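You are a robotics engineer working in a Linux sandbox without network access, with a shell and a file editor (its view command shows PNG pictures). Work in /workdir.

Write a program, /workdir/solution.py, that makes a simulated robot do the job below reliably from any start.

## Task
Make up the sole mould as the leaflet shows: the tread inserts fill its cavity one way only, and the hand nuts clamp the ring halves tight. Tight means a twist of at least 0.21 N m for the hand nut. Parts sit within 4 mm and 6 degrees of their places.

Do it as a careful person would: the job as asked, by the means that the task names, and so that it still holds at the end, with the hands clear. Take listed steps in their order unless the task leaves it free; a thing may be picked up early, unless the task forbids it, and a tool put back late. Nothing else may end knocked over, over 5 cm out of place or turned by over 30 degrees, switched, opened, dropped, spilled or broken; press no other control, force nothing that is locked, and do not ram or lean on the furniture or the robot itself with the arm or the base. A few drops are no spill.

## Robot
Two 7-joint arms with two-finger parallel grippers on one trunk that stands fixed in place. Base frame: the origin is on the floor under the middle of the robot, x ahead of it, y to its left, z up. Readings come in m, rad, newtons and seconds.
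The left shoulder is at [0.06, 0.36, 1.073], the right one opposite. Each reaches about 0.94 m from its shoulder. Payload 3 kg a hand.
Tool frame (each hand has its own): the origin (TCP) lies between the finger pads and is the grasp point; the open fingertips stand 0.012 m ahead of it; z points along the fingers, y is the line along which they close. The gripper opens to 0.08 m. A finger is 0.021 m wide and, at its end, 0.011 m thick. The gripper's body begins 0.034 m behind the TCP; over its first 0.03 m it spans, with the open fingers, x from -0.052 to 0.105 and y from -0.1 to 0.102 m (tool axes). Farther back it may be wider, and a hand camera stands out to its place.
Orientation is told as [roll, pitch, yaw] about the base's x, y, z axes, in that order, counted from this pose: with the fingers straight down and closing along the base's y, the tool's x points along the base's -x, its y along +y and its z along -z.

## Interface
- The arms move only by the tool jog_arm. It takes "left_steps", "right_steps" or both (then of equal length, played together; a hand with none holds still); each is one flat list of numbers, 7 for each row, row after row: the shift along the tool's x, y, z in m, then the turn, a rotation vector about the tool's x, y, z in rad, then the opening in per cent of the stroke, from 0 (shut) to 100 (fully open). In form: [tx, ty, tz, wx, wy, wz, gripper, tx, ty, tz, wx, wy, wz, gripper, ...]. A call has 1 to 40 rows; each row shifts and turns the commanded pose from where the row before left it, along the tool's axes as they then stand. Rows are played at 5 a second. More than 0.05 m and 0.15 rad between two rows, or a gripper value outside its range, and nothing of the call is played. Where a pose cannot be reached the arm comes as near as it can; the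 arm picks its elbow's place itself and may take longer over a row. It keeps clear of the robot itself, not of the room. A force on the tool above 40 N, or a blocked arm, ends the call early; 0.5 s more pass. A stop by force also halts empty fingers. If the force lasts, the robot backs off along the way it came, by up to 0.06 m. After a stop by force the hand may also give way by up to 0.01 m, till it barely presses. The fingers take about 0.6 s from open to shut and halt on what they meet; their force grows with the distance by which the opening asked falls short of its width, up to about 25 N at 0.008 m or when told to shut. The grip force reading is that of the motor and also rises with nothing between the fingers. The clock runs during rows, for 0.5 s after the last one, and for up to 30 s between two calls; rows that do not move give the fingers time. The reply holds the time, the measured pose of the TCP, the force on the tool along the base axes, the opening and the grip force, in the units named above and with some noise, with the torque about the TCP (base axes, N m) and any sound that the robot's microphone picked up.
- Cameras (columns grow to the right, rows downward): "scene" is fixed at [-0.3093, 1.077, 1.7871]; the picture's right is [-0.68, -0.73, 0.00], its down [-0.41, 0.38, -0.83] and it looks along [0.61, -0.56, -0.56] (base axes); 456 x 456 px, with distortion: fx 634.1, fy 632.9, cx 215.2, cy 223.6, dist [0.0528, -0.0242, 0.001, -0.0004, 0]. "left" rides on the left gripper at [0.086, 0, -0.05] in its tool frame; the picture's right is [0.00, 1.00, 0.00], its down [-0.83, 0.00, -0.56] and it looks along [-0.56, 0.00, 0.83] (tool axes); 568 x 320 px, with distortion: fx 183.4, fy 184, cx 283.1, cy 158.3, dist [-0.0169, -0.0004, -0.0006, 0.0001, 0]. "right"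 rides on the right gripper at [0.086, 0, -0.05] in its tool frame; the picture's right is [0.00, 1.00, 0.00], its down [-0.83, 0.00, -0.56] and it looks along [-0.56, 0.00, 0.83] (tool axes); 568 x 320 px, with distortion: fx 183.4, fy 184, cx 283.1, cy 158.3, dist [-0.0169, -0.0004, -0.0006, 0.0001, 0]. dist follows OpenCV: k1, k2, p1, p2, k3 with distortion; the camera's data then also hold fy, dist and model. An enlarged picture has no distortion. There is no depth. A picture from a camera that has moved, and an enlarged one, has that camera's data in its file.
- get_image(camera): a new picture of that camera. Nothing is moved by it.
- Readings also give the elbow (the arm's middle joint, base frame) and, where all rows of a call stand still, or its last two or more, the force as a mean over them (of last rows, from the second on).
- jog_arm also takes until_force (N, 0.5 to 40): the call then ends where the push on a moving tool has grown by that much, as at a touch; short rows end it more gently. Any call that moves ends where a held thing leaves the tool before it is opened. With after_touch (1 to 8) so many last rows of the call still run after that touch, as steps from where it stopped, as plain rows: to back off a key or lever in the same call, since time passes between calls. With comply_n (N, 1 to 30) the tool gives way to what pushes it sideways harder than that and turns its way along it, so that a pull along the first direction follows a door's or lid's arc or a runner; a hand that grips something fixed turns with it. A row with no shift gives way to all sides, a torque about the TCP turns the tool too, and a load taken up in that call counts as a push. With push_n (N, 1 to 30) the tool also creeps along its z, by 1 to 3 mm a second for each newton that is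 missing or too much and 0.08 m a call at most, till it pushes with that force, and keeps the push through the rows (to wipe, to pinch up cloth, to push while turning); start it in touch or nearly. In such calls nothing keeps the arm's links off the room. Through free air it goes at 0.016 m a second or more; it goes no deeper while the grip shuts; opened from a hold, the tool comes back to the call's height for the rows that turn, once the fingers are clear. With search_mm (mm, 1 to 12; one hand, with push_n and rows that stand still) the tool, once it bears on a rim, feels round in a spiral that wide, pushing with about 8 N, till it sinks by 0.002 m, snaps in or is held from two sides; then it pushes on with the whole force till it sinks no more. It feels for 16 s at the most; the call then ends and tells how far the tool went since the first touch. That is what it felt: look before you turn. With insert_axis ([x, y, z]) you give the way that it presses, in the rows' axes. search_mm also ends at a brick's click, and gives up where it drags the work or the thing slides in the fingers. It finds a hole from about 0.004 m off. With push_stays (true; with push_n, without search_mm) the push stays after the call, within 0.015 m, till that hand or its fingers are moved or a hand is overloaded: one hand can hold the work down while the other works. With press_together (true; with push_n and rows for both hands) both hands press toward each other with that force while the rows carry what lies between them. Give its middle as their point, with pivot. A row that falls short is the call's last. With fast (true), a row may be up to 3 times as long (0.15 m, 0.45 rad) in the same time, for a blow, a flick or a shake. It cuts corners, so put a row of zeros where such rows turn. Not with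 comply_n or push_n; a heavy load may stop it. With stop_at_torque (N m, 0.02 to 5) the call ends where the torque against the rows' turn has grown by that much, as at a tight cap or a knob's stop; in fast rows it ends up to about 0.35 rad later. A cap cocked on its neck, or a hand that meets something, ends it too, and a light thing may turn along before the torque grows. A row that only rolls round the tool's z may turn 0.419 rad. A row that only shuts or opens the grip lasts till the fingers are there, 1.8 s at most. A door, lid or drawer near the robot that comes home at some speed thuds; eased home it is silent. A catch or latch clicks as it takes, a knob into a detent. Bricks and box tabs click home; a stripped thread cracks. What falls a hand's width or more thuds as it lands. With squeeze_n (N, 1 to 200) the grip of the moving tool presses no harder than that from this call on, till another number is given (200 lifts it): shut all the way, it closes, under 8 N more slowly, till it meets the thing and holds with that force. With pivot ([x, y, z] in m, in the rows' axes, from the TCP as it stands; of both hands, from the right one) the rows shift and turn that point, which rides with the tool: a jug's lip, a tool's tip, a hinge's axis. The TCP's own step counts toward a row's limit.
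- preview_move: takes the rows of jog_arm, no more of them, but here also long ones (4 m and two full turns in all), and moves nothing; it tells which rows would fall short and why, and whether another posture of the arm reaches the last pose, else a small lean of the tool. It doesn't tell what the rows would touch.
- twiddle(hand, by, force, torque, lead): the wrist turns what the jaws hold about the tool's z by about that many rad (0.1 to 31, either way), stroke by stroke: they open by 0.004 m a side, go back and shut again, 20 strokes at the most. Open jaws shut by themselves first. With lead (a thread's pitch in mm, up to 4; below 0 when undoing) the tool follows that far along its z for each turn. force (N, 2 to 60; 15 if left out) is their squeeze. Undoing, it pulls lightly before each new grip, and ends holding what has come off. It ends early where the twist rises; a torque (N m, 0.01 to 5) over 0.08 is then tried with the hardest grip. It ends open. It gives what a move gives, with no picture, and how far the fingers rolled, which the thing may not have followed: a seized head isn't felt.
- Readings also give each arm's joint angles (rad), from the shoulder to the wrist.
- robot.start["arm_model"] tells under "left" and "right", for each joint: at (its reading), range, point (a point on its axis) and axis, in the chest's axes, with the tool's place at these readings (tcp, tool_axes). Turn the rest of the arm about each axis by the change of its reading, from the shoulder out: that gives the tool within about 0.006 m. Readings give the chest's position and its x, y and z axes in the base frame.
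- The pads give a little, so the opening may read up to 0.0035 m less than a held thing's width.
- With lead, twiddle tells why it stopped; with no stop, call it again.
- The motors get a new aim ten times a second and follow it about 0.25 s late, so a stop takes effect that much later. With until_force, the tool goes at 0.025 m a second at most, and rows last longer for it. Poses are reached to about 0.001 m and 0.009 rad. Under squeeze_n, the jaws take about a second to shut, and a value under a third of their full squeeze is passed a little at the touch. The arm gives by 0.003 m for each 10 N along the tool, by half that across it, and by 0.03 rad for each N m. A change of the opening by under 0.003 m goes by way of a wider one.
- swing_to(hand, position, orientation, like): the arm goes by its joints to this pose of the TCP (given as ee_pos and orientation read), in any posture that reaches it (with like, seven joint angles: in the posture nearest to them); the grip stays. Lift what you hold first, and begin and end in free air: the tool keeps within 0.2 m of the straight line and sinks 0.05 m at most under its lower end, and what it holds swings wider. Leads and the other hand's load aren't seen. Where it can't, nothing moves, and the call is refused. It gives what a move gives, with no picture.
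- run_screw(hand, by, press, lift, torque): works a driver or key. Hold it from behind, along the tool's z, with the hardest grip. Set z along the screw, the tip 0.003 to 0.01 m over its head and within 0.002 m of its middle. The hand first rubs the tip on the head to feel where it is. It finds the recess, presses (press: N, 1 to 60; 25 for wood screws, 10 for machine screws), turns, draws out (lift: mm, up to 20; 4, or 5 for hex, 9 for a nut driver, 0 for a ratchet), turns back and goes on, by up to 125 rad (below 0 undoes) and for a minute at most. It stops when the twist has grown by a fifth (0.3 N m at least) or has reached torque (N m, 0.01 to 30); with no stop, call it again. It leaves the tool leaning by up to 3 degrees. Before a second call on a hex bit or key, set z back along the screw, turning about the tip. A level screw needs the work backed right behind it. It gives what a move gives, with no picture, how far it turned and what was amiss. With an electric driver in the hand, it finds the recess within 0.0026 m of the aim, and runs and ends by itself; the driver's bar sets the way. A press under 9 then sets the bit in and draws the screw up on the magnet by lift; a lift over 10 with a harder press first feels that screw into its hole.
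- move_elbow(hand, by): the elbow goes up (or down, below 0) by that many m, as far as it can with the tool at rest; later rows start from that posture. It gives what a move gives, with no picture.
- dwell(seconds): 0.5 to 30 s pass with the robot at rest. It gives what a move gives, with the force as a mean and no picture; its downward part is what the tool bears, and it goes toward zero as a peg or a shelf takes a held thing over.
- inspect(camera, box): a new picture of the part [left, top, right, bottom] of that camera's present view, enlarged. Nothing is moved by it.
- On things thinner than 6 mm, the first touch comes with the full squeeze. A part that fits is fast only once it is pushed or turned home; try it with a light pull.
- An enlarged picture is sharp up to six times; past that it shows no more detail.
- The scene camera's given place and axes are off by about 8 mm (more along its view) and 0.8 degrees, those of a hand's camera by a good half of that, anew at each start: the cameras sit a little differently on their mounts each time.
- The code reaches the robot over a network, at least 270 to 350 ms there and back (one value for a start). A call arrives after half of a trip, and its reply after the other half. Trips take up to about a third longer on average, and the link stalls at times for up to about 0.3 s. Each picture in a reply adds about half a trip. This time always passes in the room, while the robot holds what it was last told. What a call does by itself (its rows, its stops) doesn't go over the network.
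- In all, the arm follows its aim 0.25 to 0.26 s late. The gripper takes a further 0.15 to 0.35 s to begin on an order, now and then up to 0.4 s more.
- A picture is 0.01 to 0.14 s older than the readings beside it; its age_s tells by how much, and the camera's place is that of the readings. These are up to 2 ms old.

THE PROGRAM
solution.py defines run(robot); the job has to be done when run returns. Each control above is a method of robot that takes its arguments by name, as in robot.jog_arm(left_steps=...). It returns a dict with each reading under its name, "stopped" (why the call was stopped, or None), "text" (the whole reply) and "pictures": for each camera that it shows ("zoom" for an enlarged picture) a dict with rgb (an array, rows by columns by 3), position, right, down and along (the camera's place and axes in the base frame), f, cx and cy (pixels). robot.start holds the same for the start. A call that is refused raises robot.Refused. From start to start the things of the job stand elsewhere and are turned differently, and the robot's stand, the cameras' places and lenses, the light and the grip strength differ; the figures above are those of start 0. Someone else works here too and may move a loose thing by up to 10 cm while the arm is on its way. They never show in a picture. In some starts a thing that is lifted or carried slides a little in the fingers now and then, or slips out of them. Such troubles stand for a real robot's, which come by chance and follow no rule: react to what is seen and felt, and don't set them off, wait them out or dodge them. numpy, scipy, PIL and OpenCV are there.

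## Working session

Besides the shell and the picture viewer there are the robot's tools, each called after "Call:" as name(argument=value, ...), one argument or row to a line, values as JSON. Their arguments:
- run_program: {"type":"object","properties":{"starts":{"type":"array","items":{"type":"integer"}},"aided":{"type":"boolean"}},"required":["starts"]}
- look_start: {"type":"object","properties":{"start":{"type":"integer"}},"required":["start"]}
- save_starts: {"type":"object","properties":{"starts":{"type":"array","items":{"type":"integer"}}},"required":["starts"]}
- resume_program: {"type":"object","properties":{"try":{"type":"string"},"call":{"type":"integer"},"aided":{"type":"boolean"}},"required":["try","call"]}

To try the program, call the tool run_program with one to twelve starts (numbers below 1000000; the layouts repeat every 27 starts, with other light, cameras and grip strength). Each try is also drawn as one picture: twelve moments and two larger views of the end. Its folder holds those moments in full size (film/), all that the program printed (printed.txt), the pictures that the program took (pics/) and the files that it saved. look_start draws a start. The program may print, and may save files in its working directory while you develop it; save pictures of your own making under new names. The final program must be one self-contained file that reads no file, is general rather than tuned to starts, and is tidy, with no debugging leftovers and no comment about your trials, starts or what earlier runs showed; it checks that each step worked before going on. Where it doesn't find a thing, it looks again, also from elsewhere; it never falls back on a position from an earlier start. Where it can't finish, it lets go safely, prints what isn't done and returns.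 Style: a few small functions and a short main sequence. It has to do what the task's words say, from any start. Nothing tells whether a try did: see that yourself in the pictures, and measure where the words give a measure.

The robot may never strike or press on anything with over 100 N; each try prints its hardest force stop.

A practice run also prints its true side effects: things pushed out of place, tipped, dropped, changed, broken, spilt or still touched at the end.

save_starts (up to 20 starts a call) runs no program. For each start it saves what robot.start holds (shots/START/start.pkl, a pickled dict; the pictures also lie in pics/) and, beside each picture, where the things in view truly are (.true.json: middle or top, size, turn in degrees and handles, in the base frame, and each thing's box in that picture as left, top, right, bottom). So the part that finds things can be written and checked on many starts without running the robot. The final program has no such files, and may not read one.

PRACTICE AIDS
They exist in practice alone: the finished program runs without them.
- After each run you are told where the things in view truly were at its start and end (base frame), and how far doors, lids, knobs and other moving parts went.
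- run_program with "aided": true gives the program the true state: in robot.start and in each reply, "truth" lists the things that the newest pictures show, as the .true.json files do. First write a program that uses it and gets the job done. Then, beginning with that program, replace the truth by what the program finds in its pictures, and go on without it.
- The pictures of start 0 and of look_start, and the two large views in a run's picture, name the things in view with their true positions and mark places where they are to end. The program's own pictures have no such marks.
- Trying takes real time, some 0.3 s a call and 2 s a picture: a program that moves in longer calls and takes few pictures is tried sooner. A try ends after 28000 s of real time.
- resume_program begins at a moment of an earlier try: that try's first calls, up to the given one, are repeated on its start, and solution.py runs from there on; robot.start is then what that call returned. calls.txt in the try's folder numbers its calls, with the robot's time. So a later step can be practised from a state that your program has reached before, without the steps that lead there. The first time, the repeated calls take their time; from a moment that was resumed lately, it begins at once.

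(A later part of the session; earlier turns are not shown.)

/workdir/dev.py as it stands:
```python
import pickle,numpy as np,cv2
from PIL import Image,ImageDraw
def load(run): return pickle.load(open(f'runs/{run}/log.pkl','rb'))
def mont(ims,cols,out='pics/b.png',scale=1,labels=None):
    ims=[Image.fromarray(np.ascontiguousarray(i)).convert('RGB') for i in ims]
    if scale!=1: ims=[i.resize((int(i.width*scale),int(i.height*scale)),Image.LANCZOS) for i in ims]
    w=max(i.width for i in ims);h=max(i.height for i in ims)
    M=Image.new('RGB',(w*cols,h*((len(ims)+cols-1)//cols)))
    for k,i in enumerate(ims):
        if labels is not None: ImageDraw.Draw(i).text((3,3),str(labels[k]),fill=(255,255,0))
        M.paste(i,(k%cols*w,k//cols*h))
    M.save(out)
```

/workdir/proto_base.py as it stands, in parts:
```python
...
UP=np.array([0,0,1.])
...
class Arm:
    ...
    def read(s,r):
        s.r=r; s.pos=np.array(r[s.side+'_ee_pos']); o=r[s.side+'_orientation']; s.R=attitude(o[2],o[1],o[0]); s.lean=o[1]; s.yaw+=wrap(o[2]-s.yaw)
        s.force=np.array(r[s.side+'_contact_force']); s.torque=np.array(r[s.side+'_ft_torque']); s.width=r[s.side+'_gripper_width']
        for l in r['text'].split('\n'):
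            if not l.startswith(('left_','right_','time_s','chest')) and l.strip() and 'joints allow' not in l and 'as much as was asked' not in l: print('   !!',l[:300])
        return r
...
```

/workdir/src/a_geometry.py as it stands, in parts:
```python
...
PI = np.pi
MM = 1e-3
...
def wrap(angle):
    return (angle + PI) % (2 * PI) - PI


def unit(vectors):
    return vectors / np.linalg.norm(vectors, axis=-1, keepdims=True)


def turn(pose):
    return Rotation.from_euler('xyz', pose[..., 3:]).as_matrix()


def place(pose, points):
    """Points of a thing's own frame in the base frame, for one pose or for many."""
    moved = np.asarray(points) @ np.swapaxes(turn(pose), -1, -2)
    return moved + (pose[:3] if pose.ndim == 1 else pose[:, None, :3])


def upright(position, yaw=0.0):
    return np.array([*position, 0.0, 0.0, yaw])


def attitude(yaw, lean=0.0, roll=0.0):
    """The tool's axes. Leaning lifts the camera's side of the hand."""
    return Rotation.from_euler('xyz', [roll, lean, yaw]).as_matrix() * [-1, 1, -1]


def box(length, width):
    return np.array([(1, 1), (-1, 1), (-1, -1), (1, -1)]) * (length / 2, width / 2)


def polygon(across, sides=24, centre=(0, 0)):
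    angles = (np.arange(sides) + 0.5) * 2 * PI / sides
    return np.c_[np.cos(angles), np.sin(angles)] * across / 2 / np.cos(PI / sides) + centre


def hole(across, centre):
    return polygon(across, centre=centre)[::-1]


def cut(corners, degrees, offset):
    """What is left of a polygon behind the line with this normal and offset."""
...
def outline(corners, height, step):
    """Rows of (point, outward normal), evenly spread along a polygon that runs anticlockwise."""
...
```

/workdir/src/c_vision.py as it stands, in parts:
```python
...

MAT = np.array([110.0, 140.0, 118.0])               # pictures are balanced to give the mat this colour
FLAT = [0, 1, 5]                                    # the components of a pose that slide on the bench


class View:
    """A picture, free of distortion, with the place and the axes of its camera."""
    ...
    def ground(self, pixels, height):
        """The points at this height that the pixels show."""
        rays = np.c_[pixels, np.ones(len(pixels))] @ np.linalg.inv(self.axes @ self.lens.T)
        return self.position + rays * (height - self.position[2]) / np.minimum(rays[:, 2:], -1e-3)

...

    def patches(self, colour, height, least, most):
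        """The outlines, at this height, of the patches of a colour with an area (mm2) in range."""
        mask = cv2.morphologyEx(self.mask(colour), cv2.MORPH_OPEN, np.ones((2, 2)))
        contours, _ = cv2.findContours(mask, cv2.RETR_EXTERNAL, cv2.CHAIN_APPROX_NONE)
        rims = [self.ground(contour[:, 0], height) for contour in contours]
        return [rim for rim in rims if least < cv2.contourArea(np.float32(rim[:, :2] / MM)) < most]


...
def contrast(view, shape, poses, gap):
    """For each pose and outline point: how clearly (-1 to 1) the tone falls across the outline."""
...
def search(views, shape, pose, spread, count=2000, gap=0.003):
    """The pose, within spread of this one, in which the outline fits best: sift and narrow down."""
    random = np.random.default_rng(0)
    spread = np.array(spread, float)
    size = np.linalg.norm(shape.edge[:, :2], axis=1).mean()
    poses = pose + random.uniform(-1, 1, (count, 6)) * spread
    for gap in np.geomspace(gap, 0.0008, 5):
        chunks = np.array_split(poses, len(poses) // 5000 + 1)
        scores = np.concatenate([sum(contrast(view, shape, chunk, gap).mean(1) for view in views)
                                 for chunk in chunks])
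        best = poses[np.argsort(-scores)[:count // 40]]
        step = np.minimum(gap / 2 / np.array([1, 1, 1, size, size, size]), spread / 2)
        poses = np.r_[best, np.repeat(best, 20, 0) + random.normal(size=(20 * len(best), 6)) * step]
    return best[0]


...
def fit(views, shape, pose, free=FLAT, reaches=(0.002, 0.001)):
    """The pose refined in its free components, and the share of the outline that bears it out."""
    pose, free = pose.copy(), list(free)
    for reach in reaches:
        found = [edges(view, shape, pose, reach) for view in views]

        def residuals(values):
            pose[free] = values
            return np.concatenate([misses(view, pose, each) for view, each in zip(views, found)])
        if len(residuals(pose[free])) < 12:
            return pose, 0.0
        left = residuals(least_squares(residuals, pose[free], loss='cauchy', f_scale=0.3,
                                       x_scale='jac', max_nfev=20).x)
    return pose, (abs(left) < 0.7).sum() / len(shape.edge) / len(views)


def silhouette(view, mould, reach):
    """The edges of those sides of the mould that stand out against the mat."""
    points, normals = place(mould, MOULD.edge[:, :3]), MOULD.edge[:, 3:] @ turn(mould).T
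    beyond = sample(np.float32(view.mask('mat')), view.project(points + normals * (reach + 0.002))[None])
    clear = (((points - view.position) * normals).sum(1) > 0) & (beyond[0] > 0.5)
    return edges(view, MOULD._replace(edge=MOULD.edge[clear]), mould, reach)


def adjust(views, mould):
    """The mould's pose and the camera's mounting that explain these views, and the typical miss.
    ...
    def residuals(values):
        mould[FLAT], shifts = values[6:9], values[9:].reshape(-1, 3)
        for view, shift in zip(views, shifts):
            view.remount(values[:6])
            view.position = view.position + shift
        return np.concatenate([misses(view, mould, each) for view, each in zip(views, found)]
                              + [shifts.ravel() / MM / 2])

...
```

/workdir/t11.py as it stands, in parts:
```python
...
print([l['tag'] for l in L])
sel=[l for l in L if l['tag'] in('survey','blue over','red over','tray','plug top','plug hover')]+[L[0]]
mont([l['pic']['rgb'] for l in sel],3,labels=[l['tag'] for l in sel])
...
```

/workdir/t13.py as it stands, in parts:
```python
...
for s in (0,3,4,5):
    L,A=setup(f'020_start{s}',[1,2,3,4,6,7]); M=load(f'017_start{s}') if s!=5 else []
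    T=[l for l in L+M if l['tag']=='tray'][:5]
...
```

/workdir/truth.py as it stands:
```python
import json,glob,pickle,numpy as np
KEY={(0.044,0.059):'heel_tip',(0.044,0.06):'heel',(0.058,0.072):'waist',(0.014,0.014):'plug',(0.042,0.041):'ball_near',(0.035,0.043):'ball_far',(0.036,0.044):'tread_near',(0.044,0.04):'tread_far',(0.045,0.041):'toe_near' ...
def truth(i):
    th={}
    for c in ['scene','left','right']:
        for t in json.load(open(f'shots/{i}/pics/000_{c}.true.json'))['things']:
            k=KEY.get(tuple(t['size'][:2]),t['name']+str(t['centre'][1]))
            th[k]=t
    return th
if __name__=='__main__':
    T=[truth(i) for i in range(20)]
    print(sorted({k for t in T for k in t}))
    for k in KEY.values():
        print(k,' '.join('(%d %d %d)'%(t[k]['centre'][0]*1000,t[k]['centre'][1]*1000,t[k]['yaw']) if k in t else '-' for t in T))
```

```bash
cd /workdir && python3 - <<'E'
import re
s=open('src/a_geometry.py').read()
s=s.replace('''def attitude(yaw, lean=0.0, roll=0.0):
    """The tool's axes. Leaning lifts the camera's side of the hand."""
    return Rotation.from_euler('xyz', [roll, lean, yaw]).as_matrix() * [-1, 1, -1]
''','''def raised(pose, height):
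    return pose + (0, 0, height, 0, 0, 0)


def compose(outer, inner):
    """A pose that is given in the frame of another, in the base frame."""
    angles = Rotation.from_matrix(turn(outer) @ turn(inner)).as_euler('xyz')
    return np.r_[place(outer, inner[:3]), angles]


def tilt(pose):
    return np.arccos(min(turn(pose)[2, 2], 1))


def apart(first, second):
    """The level distance between two points or poses."""
    return np.linalg.norm(np.subtract(first[:2], second[:2]))


def area(points):
    """The area of the convex hull of these points, seen from above."""
    return cv2.contourArea(cv2.convexHull(np.float32(points[:, :2])))
''')
open('src/a_geometry.py','w').write(s)
E
cat > src/b_parts.py <<'E'
# ---------------------------------------------------------------- the parts' drawings
# The mould's frame: origin in the middle of its top, x from heel to toe, y away from the robot.

CAVITY = [(-123.2, -0.6), (-113.7, -20.9), (-89.9, -30.4), (-67.8, -31.6), (-33.2, -32.0),
          (-22.7, -33.4), (-10.3, -35.2), (22.6, -40.5), (39.6, -39.4), (58.8, -37.2),
          (75.5, -32.3), (119.2, -2.0), (123.2, 13.3), (116.6, 28.6), (74.7, 44.5), (60.3, 45.7),
          (39.3, 44.3), (18.1, 41.2), (2.8, 35.1), (-22.4, 25.1), (-51.9, 28.7), (-68.4, 31.0),
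          (-91.1, 30.3), (-113.5, 21.1)]
CROSS_JOINTS = [(0, -200), (-7.84, -80.3), (8.08, -43.31), (-5.54, 8.22), (5.81, 44.17),
                (-6.53, 80.16), (0, 200)]           # normal and offset of the joints of the inserts
LONG_JOINT = (96.36, -1.81)
PILLAR_HOLES = [(-125, 60, -16), (-125, -60, -16), (125, 60, -16), (125, -60, -16)]
STUDS = [(-45, 56, 20), (-45, -56, 20)]             # where a nut's foot meets the thread
PLUG_HOLE = (-25.6, -0.1, 0)                        # in the waist insert's frame
RACK = [(x, 28, -12) for x in (-66, -22, 22, 66)]   # the pillars' feet, in the tray's frame
MOULD_SIZE = (330, 163.5)
BENCH, TRAY_TOP, MOULD_TOP = 0.740, 0.756, 0.770    # heights over the floor, in metres
FINGERTIP = 0.0135                                  # ahead of the TCP, in metres

# A tone weighs red, green and blue so that a thing is brighter than what lies round it.
TONES = dict(silver=(2, -1, 0), yellow=(2, -1, 0), blue=(-1, 0, 1.5), red=(1.5, -1, 0),
             black=(0, -1, 0))
Shape = namedtuple('Shape', 'colour edge')

# A part's origin is on its underside, below where it is gripped. There it has this width and so
# many sides. The TCP holds it at a height, and at yaws that leave the fingers room at its seat,
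# into which it sinks by its depth.
Part = namedtuple('Part', 'name colour edge width sides height yaws depth seat')
ALONG, ACROSS = (PI / 2, -PI / 2), (0,)


def sole(inset):
    """The cavity's outline, drawn in by inset."""
    rim = np.array(CAVITY + CAVITY[:1])
    along = np.r_[0, np.cumsum(np.linalg.norm(np.diff(rim, axis=0), axis=1))]
    curve, steps = CubicSpline(along, rim, bc_type='periodic'), np.arange(0, along[-1], 2.0)
    return curve(steps) + inset * unit(curve(steps, 1))[:, ::-1] * (-1, 1)


def insert(name, colour, row, side, knob, width, sides, yaws):
    """An 8 mm plate with a knob on it."""
    (back, start), (front, end) = CROSS_JOINTS[row:row + 2]
    plate = cut(cut(sole(1.9), back + 180, -start - 0.55), front, end - 0.55)
    if side:
        plate = cut(plate, LONG_JOINT[0] + 90 * (1 + side), -side * LONG_JOINT[1] - 0.55)
    top = box(width - 1, 30) if sides == 2 else polygon(width - 1, sides)
    edge = np.r_[outline(plate - knob, 7.4, 2.5), outline(top, 20.6, 1.5)]
    return Part(name + ' insert', colour, edge, width * MM, sides, 0.0195, yaws, 0.01, (*knob, -10))


def ring_half(colour, side):
    """A 10 mm plate with a handle and three holes."""
    inner = sole(2.6)
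    inner = np.roll(inner, -inner[:, 0].argmin(), 0)
    toe = inner[:, 0].argmax()
    ends = [(-145, 0), (-145, 75.3 * side), (145, 75.3 * side), (145, 11.7)]
    plate = np.r_[ends, inner[toe::-1]] if side < 0 else np.r_[ends[::-1], inner[:toe:-1]]
    handle = (15, 61 * side)
    rims = [plate] + [hole(11.2, at[:2]) for at in PILLAR_HOLES + STUDS if at[1] * side > 0]
    edge = np.vstack([outline(rim - handle, 10, 5) for rim in rims])
    return Part(colour + ' ring half', colour, edge, 0.052, 2, 0.0215, ALONG[1:], 0.028,
                (*handle, 0))


def peg(name, colour, rims, length, width, height, yaw, depth):
    """A round part that stands upright; rims are the diameters of the circles on its top."""
    edge = np.vstack([outline(polygon(across), length, across / 14) for across in rims])
    return Part(name, colour, edge, width * MM, 24, height * MM, (yaw,), depth * MM, None)


MOULD = Shape('black', outline(box(*MOULD_SIZE), -2, 5))
TRAY = Shape('silver', outline(box(168.5, 109), 0, 4))
INSERTS = [insert('heel tip', 'silver', 0, 0, (-96.6, 1.35), 11, 2, ALONG),
           insert('heel', 'yellow', 1, 0, (-62.6, -2.75), 11, 2, ALONG),
           insert('waist', 'silver', 2, 0, (-2.6, -1.2), 11, 2, ALONG),
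           insert('far toe', 'yellow', 5, 1, (97.4, 21.6), 15, 6, ALONG),
           insert('near toe', 'silver', 5, -1, (95.0, -5.2), 15, 6, ALONG),
           insert('far tread', 'silver', 4, 1, (62.3, 25.0), 15, 4, ACROSS),
           insert('near tread', 'yellow', 4, -1, (62.5, -14.1), 15, 4, ACROSS),
           insert('far ball', 'yellow', 3, 1, (26.1, 20.3), 16, 24, ACROSS),
           insert('near ball', 'silver', 3, -1, (26.65, -19.2), 16, 24, ACROSS)]
WAIST = INSERTS[2]
BLUE_RING, RED_RING = ring_half('blue', -1), ring_half('red', 1)
PLUG = peg('size plug', 'blue', [13.4], 21.6, 13, 23, PI, 8)
PILLAR = peg('guide pillar', 'silver', [7.2], 38, 9, 34, -PI / 2, 16)
NUT = peg('hand nut', 'black', [29.4, 13], 20, 29, 21, PI, 8)


E
python3 - <<'E'
s=open('/workdir/src/c_vision.py').read()
s=s.replace('''MAT = np.array([110.0, 140.0, 118.0])               # pictures are balanced to give the mat this colour
FLAT = [0, 1, 5]                                    # the components of a pose that slide on the bench

''','''MAT = np.array([110.0, 140.0, 118.0])               # the mat's colour in a balanced picture
FLAT = [0, 1, 5]                                    # the components of a pose that slide on a table


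def balance(rgb):
    """The gains that give the green mat its usual colour."""
    r, g, b = np.moveaxis(rgb.astype(float), 2, 0)
    return MAT / np.median(rgb[(g > 1.03 * r) & (g > 1.06 * b) & (b > 0.6 * g)], axis=0)

''')
s=s.replace('''    def patches(self, colour, height, least, most):
        """The outlines, at this height, of the patches of a colour with an area (mm2) in range."""
        mask = cv2.morphologyEx(self.mask(colour), cv2.MORPH_OPEN, np.ones((2, 2)))
        contours, _ = cv2.findContours(mask, cv2.RETR_EXTERNAL, cv2.CHAIN_APPROX_NONE)
        rims = [self.ground(contour[:, 0], height) for contour in contours]
        return [rim for rim in rims if least < cv2.contourArea(np.float32(rim[:, :2] / MM)) < most]
''','''    def patches(self, shape, height):
        """The outlines, at this height, of the patches with about a shape's colour and size."""
        mask = cv2.morphologyEx(self.mask(shape.colour), cv2.MORPH_OPEN, np.ones((2, 2)))
        contours, _ = cv2.findContours(mask, cv2.RETR_EXTERNAL, cv2.CHAIN_APPROX_NONE)
        rims = [self.ground(contour[:, 0], height) for contour in contours]
        misfits = [abs(np.log(area(rim) / area(shape.edge) + 1e-6)) for rim in rims]
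        return [rims[i] for i in np.argsort(misfits)
                if misfits[i] < 1 and 0.57 < rims[i][:, 0].mean() < 1.0]
''')
s=s.replace('''    size = np.linalg.norm(shape.edge[:, :2], axis=1).mean()
    poses = pose + random.uniform(-1, 1, (count, 6)) * spread
''','''    middle = np.r_[shape.edge[:, :2].mean(0), 0]
    shape = Shape(shape.colour, shape.edge - np.r_[middle, 0, 0, 0])
    size = np.linalg.norm(shape.edge[:, :2], axis=1).mean()
    poses = compose(pose, upright(middle)) + random.uniform(-1, 1, (count, 6)) * spread
''')
s=s.replace('''    return best[0]
''','''    return compose(best[0], upright(-middle))
''')
s=s.replace('''def silhouette(''','''def locate(views, shape, pose, spread=NEARBY, count=500, free=FLAT):
    """The shape's pose within spread of this one, and the share of its outline that is seen."""
    return fit(views, shape, search(views, shape, pose, spread, count), free)


def lay_over(shape, patch, yaw):
    """The pose in which a shape lies over the middle of a patch."""
    return compose(upright(patch.mean(0), yaw), upright([*-shape.edge[:, :2].mean(0), 0]))


def find_slab(view, shape, height):
    """The pose of the mould or the tray, which lie across the robot's view, or None."""
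    for patch in view.patches(shape, height):
        spread = (0.015, 0.015, 0, 0, 0, 0.2)
        pose, share = locate([view], shape, lay_over(shape, patch, -PI / 2), spread, 4000)
        if share > 0.25:
            return pose


def silhouette(''')
s=s.replace('''FLAT = [0, 1, 5]                                    # the components of a pose that slide on a table
''','''FLAT = [0, 1, 5]                                    # the components of a pose that slide on a table
NEARBY = (0.005, 0.005, 0, 0, 0, 0.1)               # how far a pose may be off after a first look
''')
open('/workdir/src/c_vision.py','w').write(s)
E
cat > t1.py <<'E'
import sys,time,glob
for f in sorted(glob.glob('src/[abc]_*.py')): exec(open(f).read())
from dev import *
np.set_printoptions(precision=2,suppress=True,linewidth=200)
def setup(run,use=None):
    L=load(run); gain={s:balance([l for l in L if l['side']==s][0]['pic']['rgb']) for s in ('left','right')}
    V=[[View(l['pic'],np.zeros(6),gain[s]) for l in L if l['side']==s and l['tag']=='cal'] for s in ('left','right')]
    if use: V=[[h[i] for i in use] for h in V]
    A=[adjust(h,upright([0.693,0.004,0.77],-PI/2+0.01)) for h in V]
    mt=dict(left=A[0][1],right=A[1][1])
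    for l in L: l['v']=View(l['pic'],mt[l['side']],gain[l['side']])
    return L,A
KEY={(0.044,0.059):0,(0.044,0.06):1,(0.058,0.072):2,(0.042,0.041):8,(0.035,0.043):7,(0.036,0.044):6,(0.044,0.04):5,(0.045,0.041):4,(0.04,0.033):3,(0.29,0.087):9,(0.29,0.076):10,(0.014,0.014):11}
NAMES='heel_tip heel waist toe_far toe_near tread_far tread_near ball_far ball_near blue red plug'.split()
CEN=[(-99,1.4),(-62.7,.3),(-17.5,-1.4),(101.2,23.6),(99.7,-9.2),(63.1,23.8),(63.5,-14.4),(25.6,20.4),(25.4,-18),(0,-32),(0,37.7)]
PARTS=INSERTS+[BLUE_RING,RED_RING]
def true_pose(l,i):
    for t in l['truth']:
        if KEY.get(tuple(t['size'][:2]))==i:
            p=upright([*t['centre'][:2],t['centre'][2]-t['size'][2]/2],np.radians(t['yaw']))
            if abs(p[2]-0.74)<0.002: p[2]=0.74
            if i<11: p[:3]=place(p,np.r_[np.subtract(PARTS[i].seat[:2],CEN[i]),0]*MM)
            return p
E
cat > t14.py <<'E'
from t1 import *
for s in (0,3,4,5):
    L,A=setup(f'020_start{s}',[1,2,3,4,6,7])
    for side in ('left','right'):
        l=[l for l in L if l['side']==side][0]; v=View(l['pic'],np.zeros(6),balance(l['pic']['rgb']))
        for P,h in ((MOULD,MOULD_TOP),(TRAY,TRAY_TOP)):
          for patch in v.patches(P,h):
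            p,q=locate([v],P,lay_over(P,patch,-PI/2),(0.015,0.015,0,0,0,0.2),4000); print(s,side,P.colour,patch.mean(0)*1e3,p[[0,1,5]]*1e3,round(q,2),round(area(patch)/area(P.edge),2))
    for l in L:
        if l['tag'] in('survey','blue over','red over'):
            v=View(l['pic'],A[l['side']=='right'][1],balance(l['pic']['rgb'])); out=[]
            for i,P in enumerate(PARTS):
                T=true_pose(l,i)
                if T is None or (i<9)!=(l['tag']=='survey'): continue
                c=place(T,P.edge[:,:3].mean(0)*[1,1,0]); R=v.patches(P,BENCH+0.008); d=[apart(r.mean(0),c) for r in R]
                k=int(np.argmin(d)) if d else -1; out.append('%d:#%d/%d d%.0f a%.2f'%(i,k,len(R),d[k]*1e3,area(R[k])/area(P.edge)) if d else '%d none'%i)
                if i>8 and d:
                    p,q=locate([v],P,raised(lay_over(P,R[k],0),-0.008),(0.012,0.012,0,0,0,PI),4000,(0,1,2,5)); out.append(str((p-T)[[0,1,2,5]]*1e3)+'%.2f'%q)
            print('  ',l['tag'],*out)
E
python3 t14.py
```

```text
0 left silver [707.93  -3.58 756.  ] [  714.42    11.45 -1623.91] 0.13 1.0
0 left silver [ 667.87 -318.95  756.  ] [  669.11  -316.51 -1577.18] 0.91 1.03
0 left silver [ 677.32 -121.37  756.  ] [  663.64  -127.72 -1566.12] 0.23 0.85
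0 left silver [661.94 126.66 756.  ] [  665.25   116.99 -1563.96] 0.17 0.45
0 right silver [ 664.1  -311.87  756.  ] [  665.5   -310.7  -1576.56] 0.88 1.02
0 right silver [ 676.65 -116.24  756.  ] [  659.46  -124.16 -1563.16] 0.24 0.86
0 right silver [687.16  -1.08 756.  ] [ 26971.06 201237.73  -1700.64] 0.14 0.77
0 right silver [662.65 137.89 756.  ] [  660.15   124.63 -1560.22] 0.26 0.38
   survey 0:#1/8 d4 a0.93 1:#0/4 d2 a1.10 2:#0/6 d6 a0.91 3:#0/4 d2 a1.11 4:#0/7 d3 a0.92 5:#2/7 d4 a0.87 6:#0/4 d3 a1.02 7:#1/4 d1 a1.17 8:#0/7 d4 a0.94
   blue over 9:#0/1 d2 a1.02 [ 1.1   1.6  -0.21 -4.84]0.95 10:#0/1 d34 a0.56 [ 1.18  3.87  3.39 -5.44]0.48
   red over 9:#0/1 d1 a1.00 [ 0.33  0.24  1.19 -4.96]0.66 10:#0/1 d5 a0.96 [  0.     0.31  -0.04 -11.04]0.79
3 left silver [ 675.03 -327.14  756.  ] [  676.42  -325.01 -1566.87] 0.6 1.05
3 left silver [ 675.97 -127.22  756.  ] [  668.27  -136.41 -1552.19] 0.25 0.81
3 left silver [694.54 -12.39 756.  ] [  692.16   -31.26 -1744.36] 0.07 0.78
3 left silver [996.27 -94.89 756.  ] [  994.15   -78.63 -1716.34] 0.0 0.66
3 left silver [663.8  123.18 756.  ] [  666.45   126.09 -1529.11] 0.12 0.44
3 right silver [ 671.81 -314.66  756.  ] [  672.68  -313.16 -1569.13] 0.91 1.04
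3 right silver [994.06 -86.99 756.  ] [  991.12   -69.2  -1734.43] 0.0 0.69
3 right silver [698.51 -46.57 756.  ] [  703.91   -56.54 -1731.16] 0.12 1.81
3 right silver [671.89 128.77 756.  ] [  665.12   137.01 -1565.96] 0.22 0.52
   survey 0:#0/4 d4 a0.98 1:#0/4 d3 a1.15 2:#1/5 d157 a0.56 3:#0/4 d4 a1.20 4:#0/4 d4 a0.98 5:#1/4 d3 a0.96 6:#1/4 d2 a1.18 7:#2/4 d3 a1.23 8:#0/4 d3 a0.98
   blue over 9:#0/1 d3 a1.01 [ 0.8   0.34 -0.48  0.26]0.94 10:#0/1 d4 a0.97 [-1.09  0.36 -0.89  2.72]0.84
   red over 9:#0/1 d40 a0.68 [ -1.08 -33.13   2.39   9.86]0.24 10:#0/1 d5 a1.01 [-0.49  0.26  1.3   4.07]0.74
4 left silver [ 667.63 -315.35  756.  ] [  672.63  -306.85 -1576.7 ] 0.55 1.03
4 left silver [691.31   1.84 756.  ] [ 1119.13  2256.11 -1757.88] 0.0 0.76
4 left silver [ 662.8  -119.62  756.  ] [  664.78  -120.3  -1558.87] 0.27 0.65
4 left silver [998.53  45.21 756.  ] [ 1020.96    54.36 -1743.98] 0.0 0.44
4 left silver [662.66 139.97 756.  ] [  663.06   137.1  -1557.21] 0.14 0.4
4 right black [668.59   2.68 770.  ] [  688.47    -6.28 -1577.93] 0.26 0.51
4 right silver [ 664.67 -331.74  756.  ] [  671.27  -320.71 -1578.98] 0.49 1.1Traceback (most recent call last):
  File "/workdir/t14.py", line 8, in <module>
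    p,q=locate([v],P,lay_over(P,patch,-PI/2),(0.015,0.015,0,0,0,0.2),4000); print(s,side,P.colour,patch.mean(0)*1e3,p[[0,1,5]]*1e3,round(q,2),round(area(patch)/area(P.edge),2))
        ~~~~~~^^^^^^^^^^^^^^^^^^^^^^^^^^^^^^^^^^^^^^^^^^^^^^^^^^^^^^^^^^^^
  File "<string>", line 145, in locate
  File "<string>", line 131, in fit
  File "<string>", line 108, in edges
  File "<string>", line 69, in sample
cv2.error: OpenCV(4.12.0) /io/opencv/modules/imgproc/src/imgwarp.cpp:1713: error: (-215:Assertion failed) dst.cols < SHRT_MAX && dst.rows < SHRT_MAX && src.cols < SHRT_MAX && src.rows < SHRT_MAX in function 'remap'
```

```bash
cd /workdir && python3 - <<'E'
s=open('/workdir/src/c_vision.py').read()
s=s.replace('''    pose, free = pose.copy(), list(free)
    for reach in reaches:''','''    pose, free = pose.copy(), list(free)
    bounds = (pose + np.outer((-1, 1), (0.02, 0.02, 0.02, 0.3, 0.3, 0.3)))[:, free]
    for reach in reaches:''')
s=s.replace('''        left = residuals(least_squares(residuals, pose[free], loss='cauchy', f_scale=0.3,
                                       x_scale='jac', max_nfev=20).x)''','''        left = residuals(least_squares(residuals, pose[free], bounds=bounds, loss='cauchy',
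                                       f_scale=0.3, x_scale='jac', max_nfev=20).x)''')
a=s.index('def find_slab'); b=s.index('def silhouette')
s=s[:a]+s[b:]
open('/workdir/src/c_vision.py','w').write(s)
E
cat > t14.py <<'E'
from t1 import *
for s in (0,3,4,5):
    L,A=setup(f'020_start{s}',[1,2,3,4,6,7])
    for side in ('left','right'):
        l=[l for l in L if l['side']==side][0]; v=View(l['pic'],np.zeros(6),balance(l['pic']['rgb']))
        for x,y in ((0.75,0.05),(0.7,-0.05)):
            t=time.time(); p=search([v],MOULD,upright([x,y,0.77],-PI/2+0.1),(0.1,0.1,0.015,0,0,0.2),8000,0.008); print(s,side,p[[0,1,2,5]]*1e3,round(contrast(v,MOULD,p[None],0.003).mean(),2),round(time.time()-t,1),end=' ')
        print()
    for l in L:
        if l['tag'] in('survey','blue over','red over'):
            v=View(l['pic'],A[l['side']=='right'][1],balance(l['pic']['rgb'])); out=[]
            for i,P in enumerate(PARTS):
                T=true_pose(l,i)
                if T is None or (i<9)!=(l['tag']=='survey'): continue
                c=place(T,P.edge[:,:3].mean(0)*[1,1,0]); R=v.patches(P,BENCH+0.008); d=[apart(r.mean(0),c) for r in R]
                k=int(np.argmin(d)) if d else -1; out.append('%d:#%d/%d d%.0f a%.2f'%(i,k,len(R),d[k]*1e3,area(R[k])/area(P.edge)) if d else '%d none'%i)
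                if i>8 and d:
                    p,q=locate([v],P,raised(lay_over(P,R[k],0),-0.008),(0.012,0.012,0,0,0,PI),4000,(0,1,2,5)); out.append(str((p-T)[[0,1,2,5]]*1e3)+'%.2f'%q)
            print('  ',l['tag'],*out)
E
python3 t14.py
```

```text
0 left [  691.16    -3.25   771.8  -1577.51] 0.57 3.3 0 left [  691.24    -3.38   771.8  -1577.87] 0.57 0.8 
0 right [  687.3      3.21   773.38 -1573.05] 0.56 1.6 0 right [  686.89     3.09   774.48 -1573.47] 0.57 1.0 
   survey 0:#1/8 d4 a0.93 1:#0/4 d2 a1.10 2:#0/6 d6 a0.91 3:#0/4 d2 a1.11 4:#0/7 d3 a0.92 5:#2/7 d4 a0.87 6:#0/4 d3 a1.02 7:#1/4 d1 a1.17 8:#0/7 d4 a0.94
   blue over 9:#0/1 d2 a1.02 [ 1.1   1.6  -0.21 -4.84]0.95 10:#0/1 d34 a0.56 [ 1.18  3.79  3.36 -5.46]0.46
   red over 9:#0/1 d1 a1.00 [ 0.33  0.24  1.19 -4.96]0.66 10:#0/1 d5 a0.96 [  0.     0.31  -0.04 -11.04]0.79
3 left [  694.49    -9.7    771.94 -1571.22] 0.52 0.8 3 left [  694.44   -64.47   773.3  -1568.09] 0.43 0.7 
3 right [  692.93   -52.51   776.41 -1569.1 ] 0.46 0.8 3 right [  693.57     0.67   772.91 -1570.58] 0.53 0.7 
   survey 0:#0/4 d4 a0.98 1:#0/4 d3 a1.15 2:#1/5 d157 a0.56 3:#0/4 d4 a1.20 4:#0/4 d4 a0.98 5:#1/4 d3 a0.96 6:#1/4 d2 a1.18 7:#2/4 d3 a1.23 8:#0/4 d3 a0.98
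   blue over 9:#0/1 d3 a1.01 [ 0.8   0.34 -0.48  0.26]0.94 10:#0/1 d4 a0.97 [-1.09  0.36 -0.89  2.72]0.84
   red over 9:#0/1 d40 a0.68 [ -1.1  -33.1    2.44   9.89]0.24 10:#0/1 d5 a1.01 [-0.49  0.26  1.3   4.09]0.74
4 left [  691.69     5.61   772.15 -1566.58] 0.51 0.8 4 left [  691.89     5.62   772.37 -1568.71] 0.51 0.8 
4 right [  692.04     0.32   782.77 -1580.74] 0.56 0.8 4 right [  691.62    -0.19   785.01 -1577.23] 0.58 0.8 
   survey 0:#0/6 d4 a0.95 1:#0/3 d2 a1.13 2:#0/7 d5 a0.97 3:#1/4 d1 a0.79 4:#0/5 d5 a0.95 5:#1/6 d3 a0.94 6:#1/4 d6 a0.80 7:#0/4 d3 a1.10 8:#2/6 d5 a0.94
   blue over 9:#0/1 d6 a1.01 [-1.61 -0.93 -2.06  0.51]0.90 10:#0/1 d47 a0.53 [-3.38 53.4  20.    1.82]0.20
   red over 9:#0/1 d4 a1.01 [ 0.72  0.04 -0.97  8.47]0.72 10:#0/1 d4 a0.99 [ 0.48 -0.34  1.25  6.05]0.73
5 left [  688.35     4.91   789.42 -1586.16] 0.58 1.0 5 left [  688.34     5.63   790.14 -1588.34] 0.57 0.8 
5 right [  688.8      0.52   781.48 -1577.63] 0.57 1.0 5 right [  689.2      0.91   781.68 -1575.93] 0.57 0.7 
   survey 0:#0/6 d3 a1.03 1:#0/4 d3 a1.21 2:#0/6 d4 a0.99 3:#0/3 d2 a1.25 4:#0/4 d2 a1.01 5:#0/6 d2 a0.97 6:#1/4 d2 a1.15 7:#2/4 d3 a1.25 8:#1/6 d3 a0.96
   blue over 9:#0/1 d3 a1.01 [-0.14  0.38 -0.49 -9.69]0.94 10:#0/1 d36 a0.57 [-5.44 10.54  7.39  0.39]0.32
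   red over 9:#0/1 d7 a0.96 [-2.59 -0.8   2.91  2.37]0.59 10:#0/1 d5 a0.99 [-1.56  1.97 -0.71  5.74]0.60
```

```bash
cd /workdir && cat > t15.py <<'E'
from t1 import *
TONES['grey']=(1,-2,1)
G=MOULD._replace(colour='grey')
for s in (0,3,4,5):
    L=load(f'020_start{s}')
    for side in ('left','right'):
        l=[l for l in L if l['side']==side][0]; v=View(l['pic'],np.zeros(6),balance(l['pic']['rgb']))
        for x,y in ((0.75,0.05),(0.7,-0.05),(0.72,0),(0.68,0.08)):
            p=search([v],G,upright([x,y,0.77],-PI/2+0.1),(0.1,0.1,0.015,0,0,0.2),8000,0.008); print((p-[0.69,0,0.77,0,0,-PI/2])[[0,1,2,5]].round(3)*1e3,round(contrast(v,G,p[None],0.003).mean(),2),end=' ')
        p=search([v],G,upright([0.75,0.35,0.77],-PI/2+0.1),(0.1,0.1,0.015,0,0,0.2),8000,0.008); print('none',round(contrast(v,G,p[None],0.003).mean(),2))
E
python3 t15.py
```

```text
[ 1. -4. -1. -0.] 0.64 [ 1. -4. -1. -1.] 0.64 [ 1. -4. -1. -0.] 0.64 [ 1. -4. -1. -1.] 0.64 none 0.13
[-2.  4.  1. -3.] 0.62 [-2.  3.  1. -3.] 0.62 [-2.  3.  1. -3.] 0.62 [-2.  2.  1. -2.] 0.62 none 0.14
[  5. -10.  -2.   2.] 0.6 [  6. -11.  -2.   2.] 0.6 [  5. -11.  -2.   1.] 0.6 [  6. -11.  -1.   0.] 0.6 none 0.18
[ 3.  0.  1. -2.] 0.63 [ 3.  0.  1. -2.] 0.63 [ 4.  0.  1. -2.] 0.63 [ 3.  1.  0. -0.] 0.63 none 0.18
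[ 1.  7. -1.  3.] 0.59 [ 1.  7. -1.  1.] 0.59 [ 1.  7. -1.  2.] 0.59 [ 1.  7. -1.  1.] 0.58 none 0.14
[ 2.  0. 11. -4.] 0.64 [ 2.  0. 12. -5.] 0.64 [ 2.  0. 12. -6.] 0.64 [ 2. -0. 12. -5.] 0.64 none 0.16
[ -2.   4.  15. -14.] 0.64 [ -2.   4.  15. -15.] 0.64 [ -2.   4.  15. -11.] 0.64 [ -2.   4.  16. -15.] 0.64 none 0.15
[-2.  1.  8. -2.] 0.63 [-2.  1.  7. -0.] 0.62 [-2.  1.  8. -3.] 0.63 [-2.  1.  8. -2.] 0.63 none 0.15
```

```bash
cd /workdir && cat > t16.py <<'E'
from t1 import *
from truth import truth
def stretch(pose,sign):
    f=(turn(pose)*(-1,1,-1))[:,2]; w=pose[:3]-0.207*f-[0.06,0.36*sign,1.073]; a=w@f
    mid=np.arctan2(pose[1]-0.36*sign,pose[0]-0.06)-sign*PI/4
    return np.hypot(a,np.linalg.norm(w-a*f)-0.088),wrap(pose[5]-mid)
for i in range(20):
    T=truth(i); out=[]
    for j,n in ((9,'blue'),(10,'red')):
        if n not in T: continue
        p=true_pose(dict(truth=[T[n]]),j)
        for sign in (1,-1):
            r=[stretch(compose(p,np.array([0,-0.006,0.026,0,l,-PI/2])),sign) for l in (0,0.3,0.5,0.6,0.7)]
            if r[-1][0]<0.76: out.append('%s %s '%(n,'L' if sign>0 else 'R')+' '.join('%d'%(x[0]*1e3) for x in r)+' roll %.1f'%r[0][1])
    print(i,' | '.join(out))
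M=upright([0.69,0,0.77],-PI/2)
for h in PILLAR_HOLES:
    p=place(M,np.array(h)*MM); az=np.arctan2(p[1]+0.36,p[0]-0.06)
    print(h,[[int(stretch(np.r_[p+UP*0.034,0,l,y],-1)[0]*1e3) for l in (0,.1,.2,.3,.4,.5,.6)] for y in (PI,PI+az)])
for P,sign in ((BLUE_RING,1),(RED_RING,-1),(BLUE_RING,-1)):
    print(P.name,[np.round(stretch(compose(compose(M,upright(np.array(P.seat)*MM)),np.array([0,-0.006,0.026,0,l,-PI/2])),sign),3) for l in (0,.3,.6)])
E
python3 t16.py
```

```text
0 blue L 781 734 712 704 698 roll -1.9 | blue R 800 753 731 723 717 roll 1.9 | red R 701 651 629 622 617 roll 2.2
1 blue L 786 745 725 718 712 roll -1.7 | blue R 807 757 734 725 720 roll 2.2 | red R 792 742 718 710 704 roll 2.4
2 blue L 742 701 682 675 669 roll -1.7 | blue R 768 718 695 687 682 roll 2.1 | red R 735 687 665 657 651 roll 2.0
3 blue L 765 716 693 685 680 roll -2.1 | red R 770 719 695 687 682 roll 2.4
4 blue L 780 731 707 699 694 roll -2.1 | blue R 800 758 737 729 723 roll 1.8 | red R 745 696 673 665 660 roll 2.1
5 blue L 787 738 715 707 701 roll -2.0 | blue R 835 790 768 760 753 roll 1.8 | red R 792 741 717 709 704 roll 2.4
6 blue L 775 724 701 693 688 roll -2.3 | blue R 811 776 759 752 747 roll 1.5 | red R 701 652 630 623 618 roll 2.1
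7 blue L 734 688 667 659 653 roll -1.9 | blue R 754 709 687 679 673 roll 1.9 | red R 715 665 642 635 630 roll 2.3
8 blue L 786 742 720 712 706 roll -1.8 | blue R 803 754 731 723 717 roll 2.0 | red R 729 679 656 648 643 roll 2.2
9 blue L 790 741 718 710 704 roll -2.1 | red R 756 709 687 679 674 roll 1.9
10 blue L 776 733 712 704 698 roll -1.8 | blue R 793 744 721 713 707 roll 2.0 | red R 644 594 572 566 562 roll 2.3
11 blue L 763 713 689 681 676 roll -2.5 | blue R 802 773 760 754 750 roll 1.4 | red R 673 623 600 593 589 roll 2.3
12 blue L 781 744 726 719 714 roll -1.6 | blue R 797 746 722 714 709 roll 2.3 | red R 738 687 664 656 652 roll 2.4
13 blue L 789 742 720 712 706 roll -1.9 | blue R 824 777 754 746 740 roll 1.9 | red R 706 656 633 626 622 roll 2.4
14 blue L 731 685 663 655 650 roll -1.9 | blue R 757 711 690 682 676 roll 1.9 | red R 740 691 668 660 655 roll 2.1
15 blue L 765 715 691 683 678 roll -2.2 | red R 778 728 704 696 691 roll 2.2
16 blue L 769 721 699 691 685 roll -2.0 | red R 700 652 629 622 617 roll 2.1
17 blue L 780 730 707 699 693 roll -2.1 | blue R 818 776 755 747 741 roll 1.7 | red R 736 692 671 664 658 roll 1.8
18 blue L 761 714 692 684 678 roll -2.0 | blue R 778 733 711 703 697 roll 1.9 | red R 677 628 606 599 594 roll 2.2
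19 blue L 732 683 660 652 647 roll -2.2 | blue R 769 730 712 705 699 roll 1.6 | red R 720 672 650 642 637 roll 2.0
(-125, 60, -16) [[759, 743, 729, 716, 705, 695, 687], [759, 740, 722, 707, 693, 682, 674]]
(-125, -60, -16) [[665, 650, 637, 625, 615, 607, 600], [665, 646, 628, 613, 600, 590, 582]]
(125, 60, -16) [[645, 627, 611, 597, 584, 574, 567], [645, 626, 609, 594, 581, 571, 563]]
(125, -60, -16) [[534, 517, 501, 488, 477, 468, 461], [534, 515, 499, 484, 472, 463, 457]]
blue ring half [array([ 0.59, -1.77]), array([ 0.55, -1.77]), array([ 0.52, -1.77])]
red ring half [array([0.68, 1.89]), array([0.64, 1.89]), array([0.61, 1.89])]
blue ring half [array([0.58, 1.81]), array([0.53, 1.81]), array([0.51, 1.81])]
```

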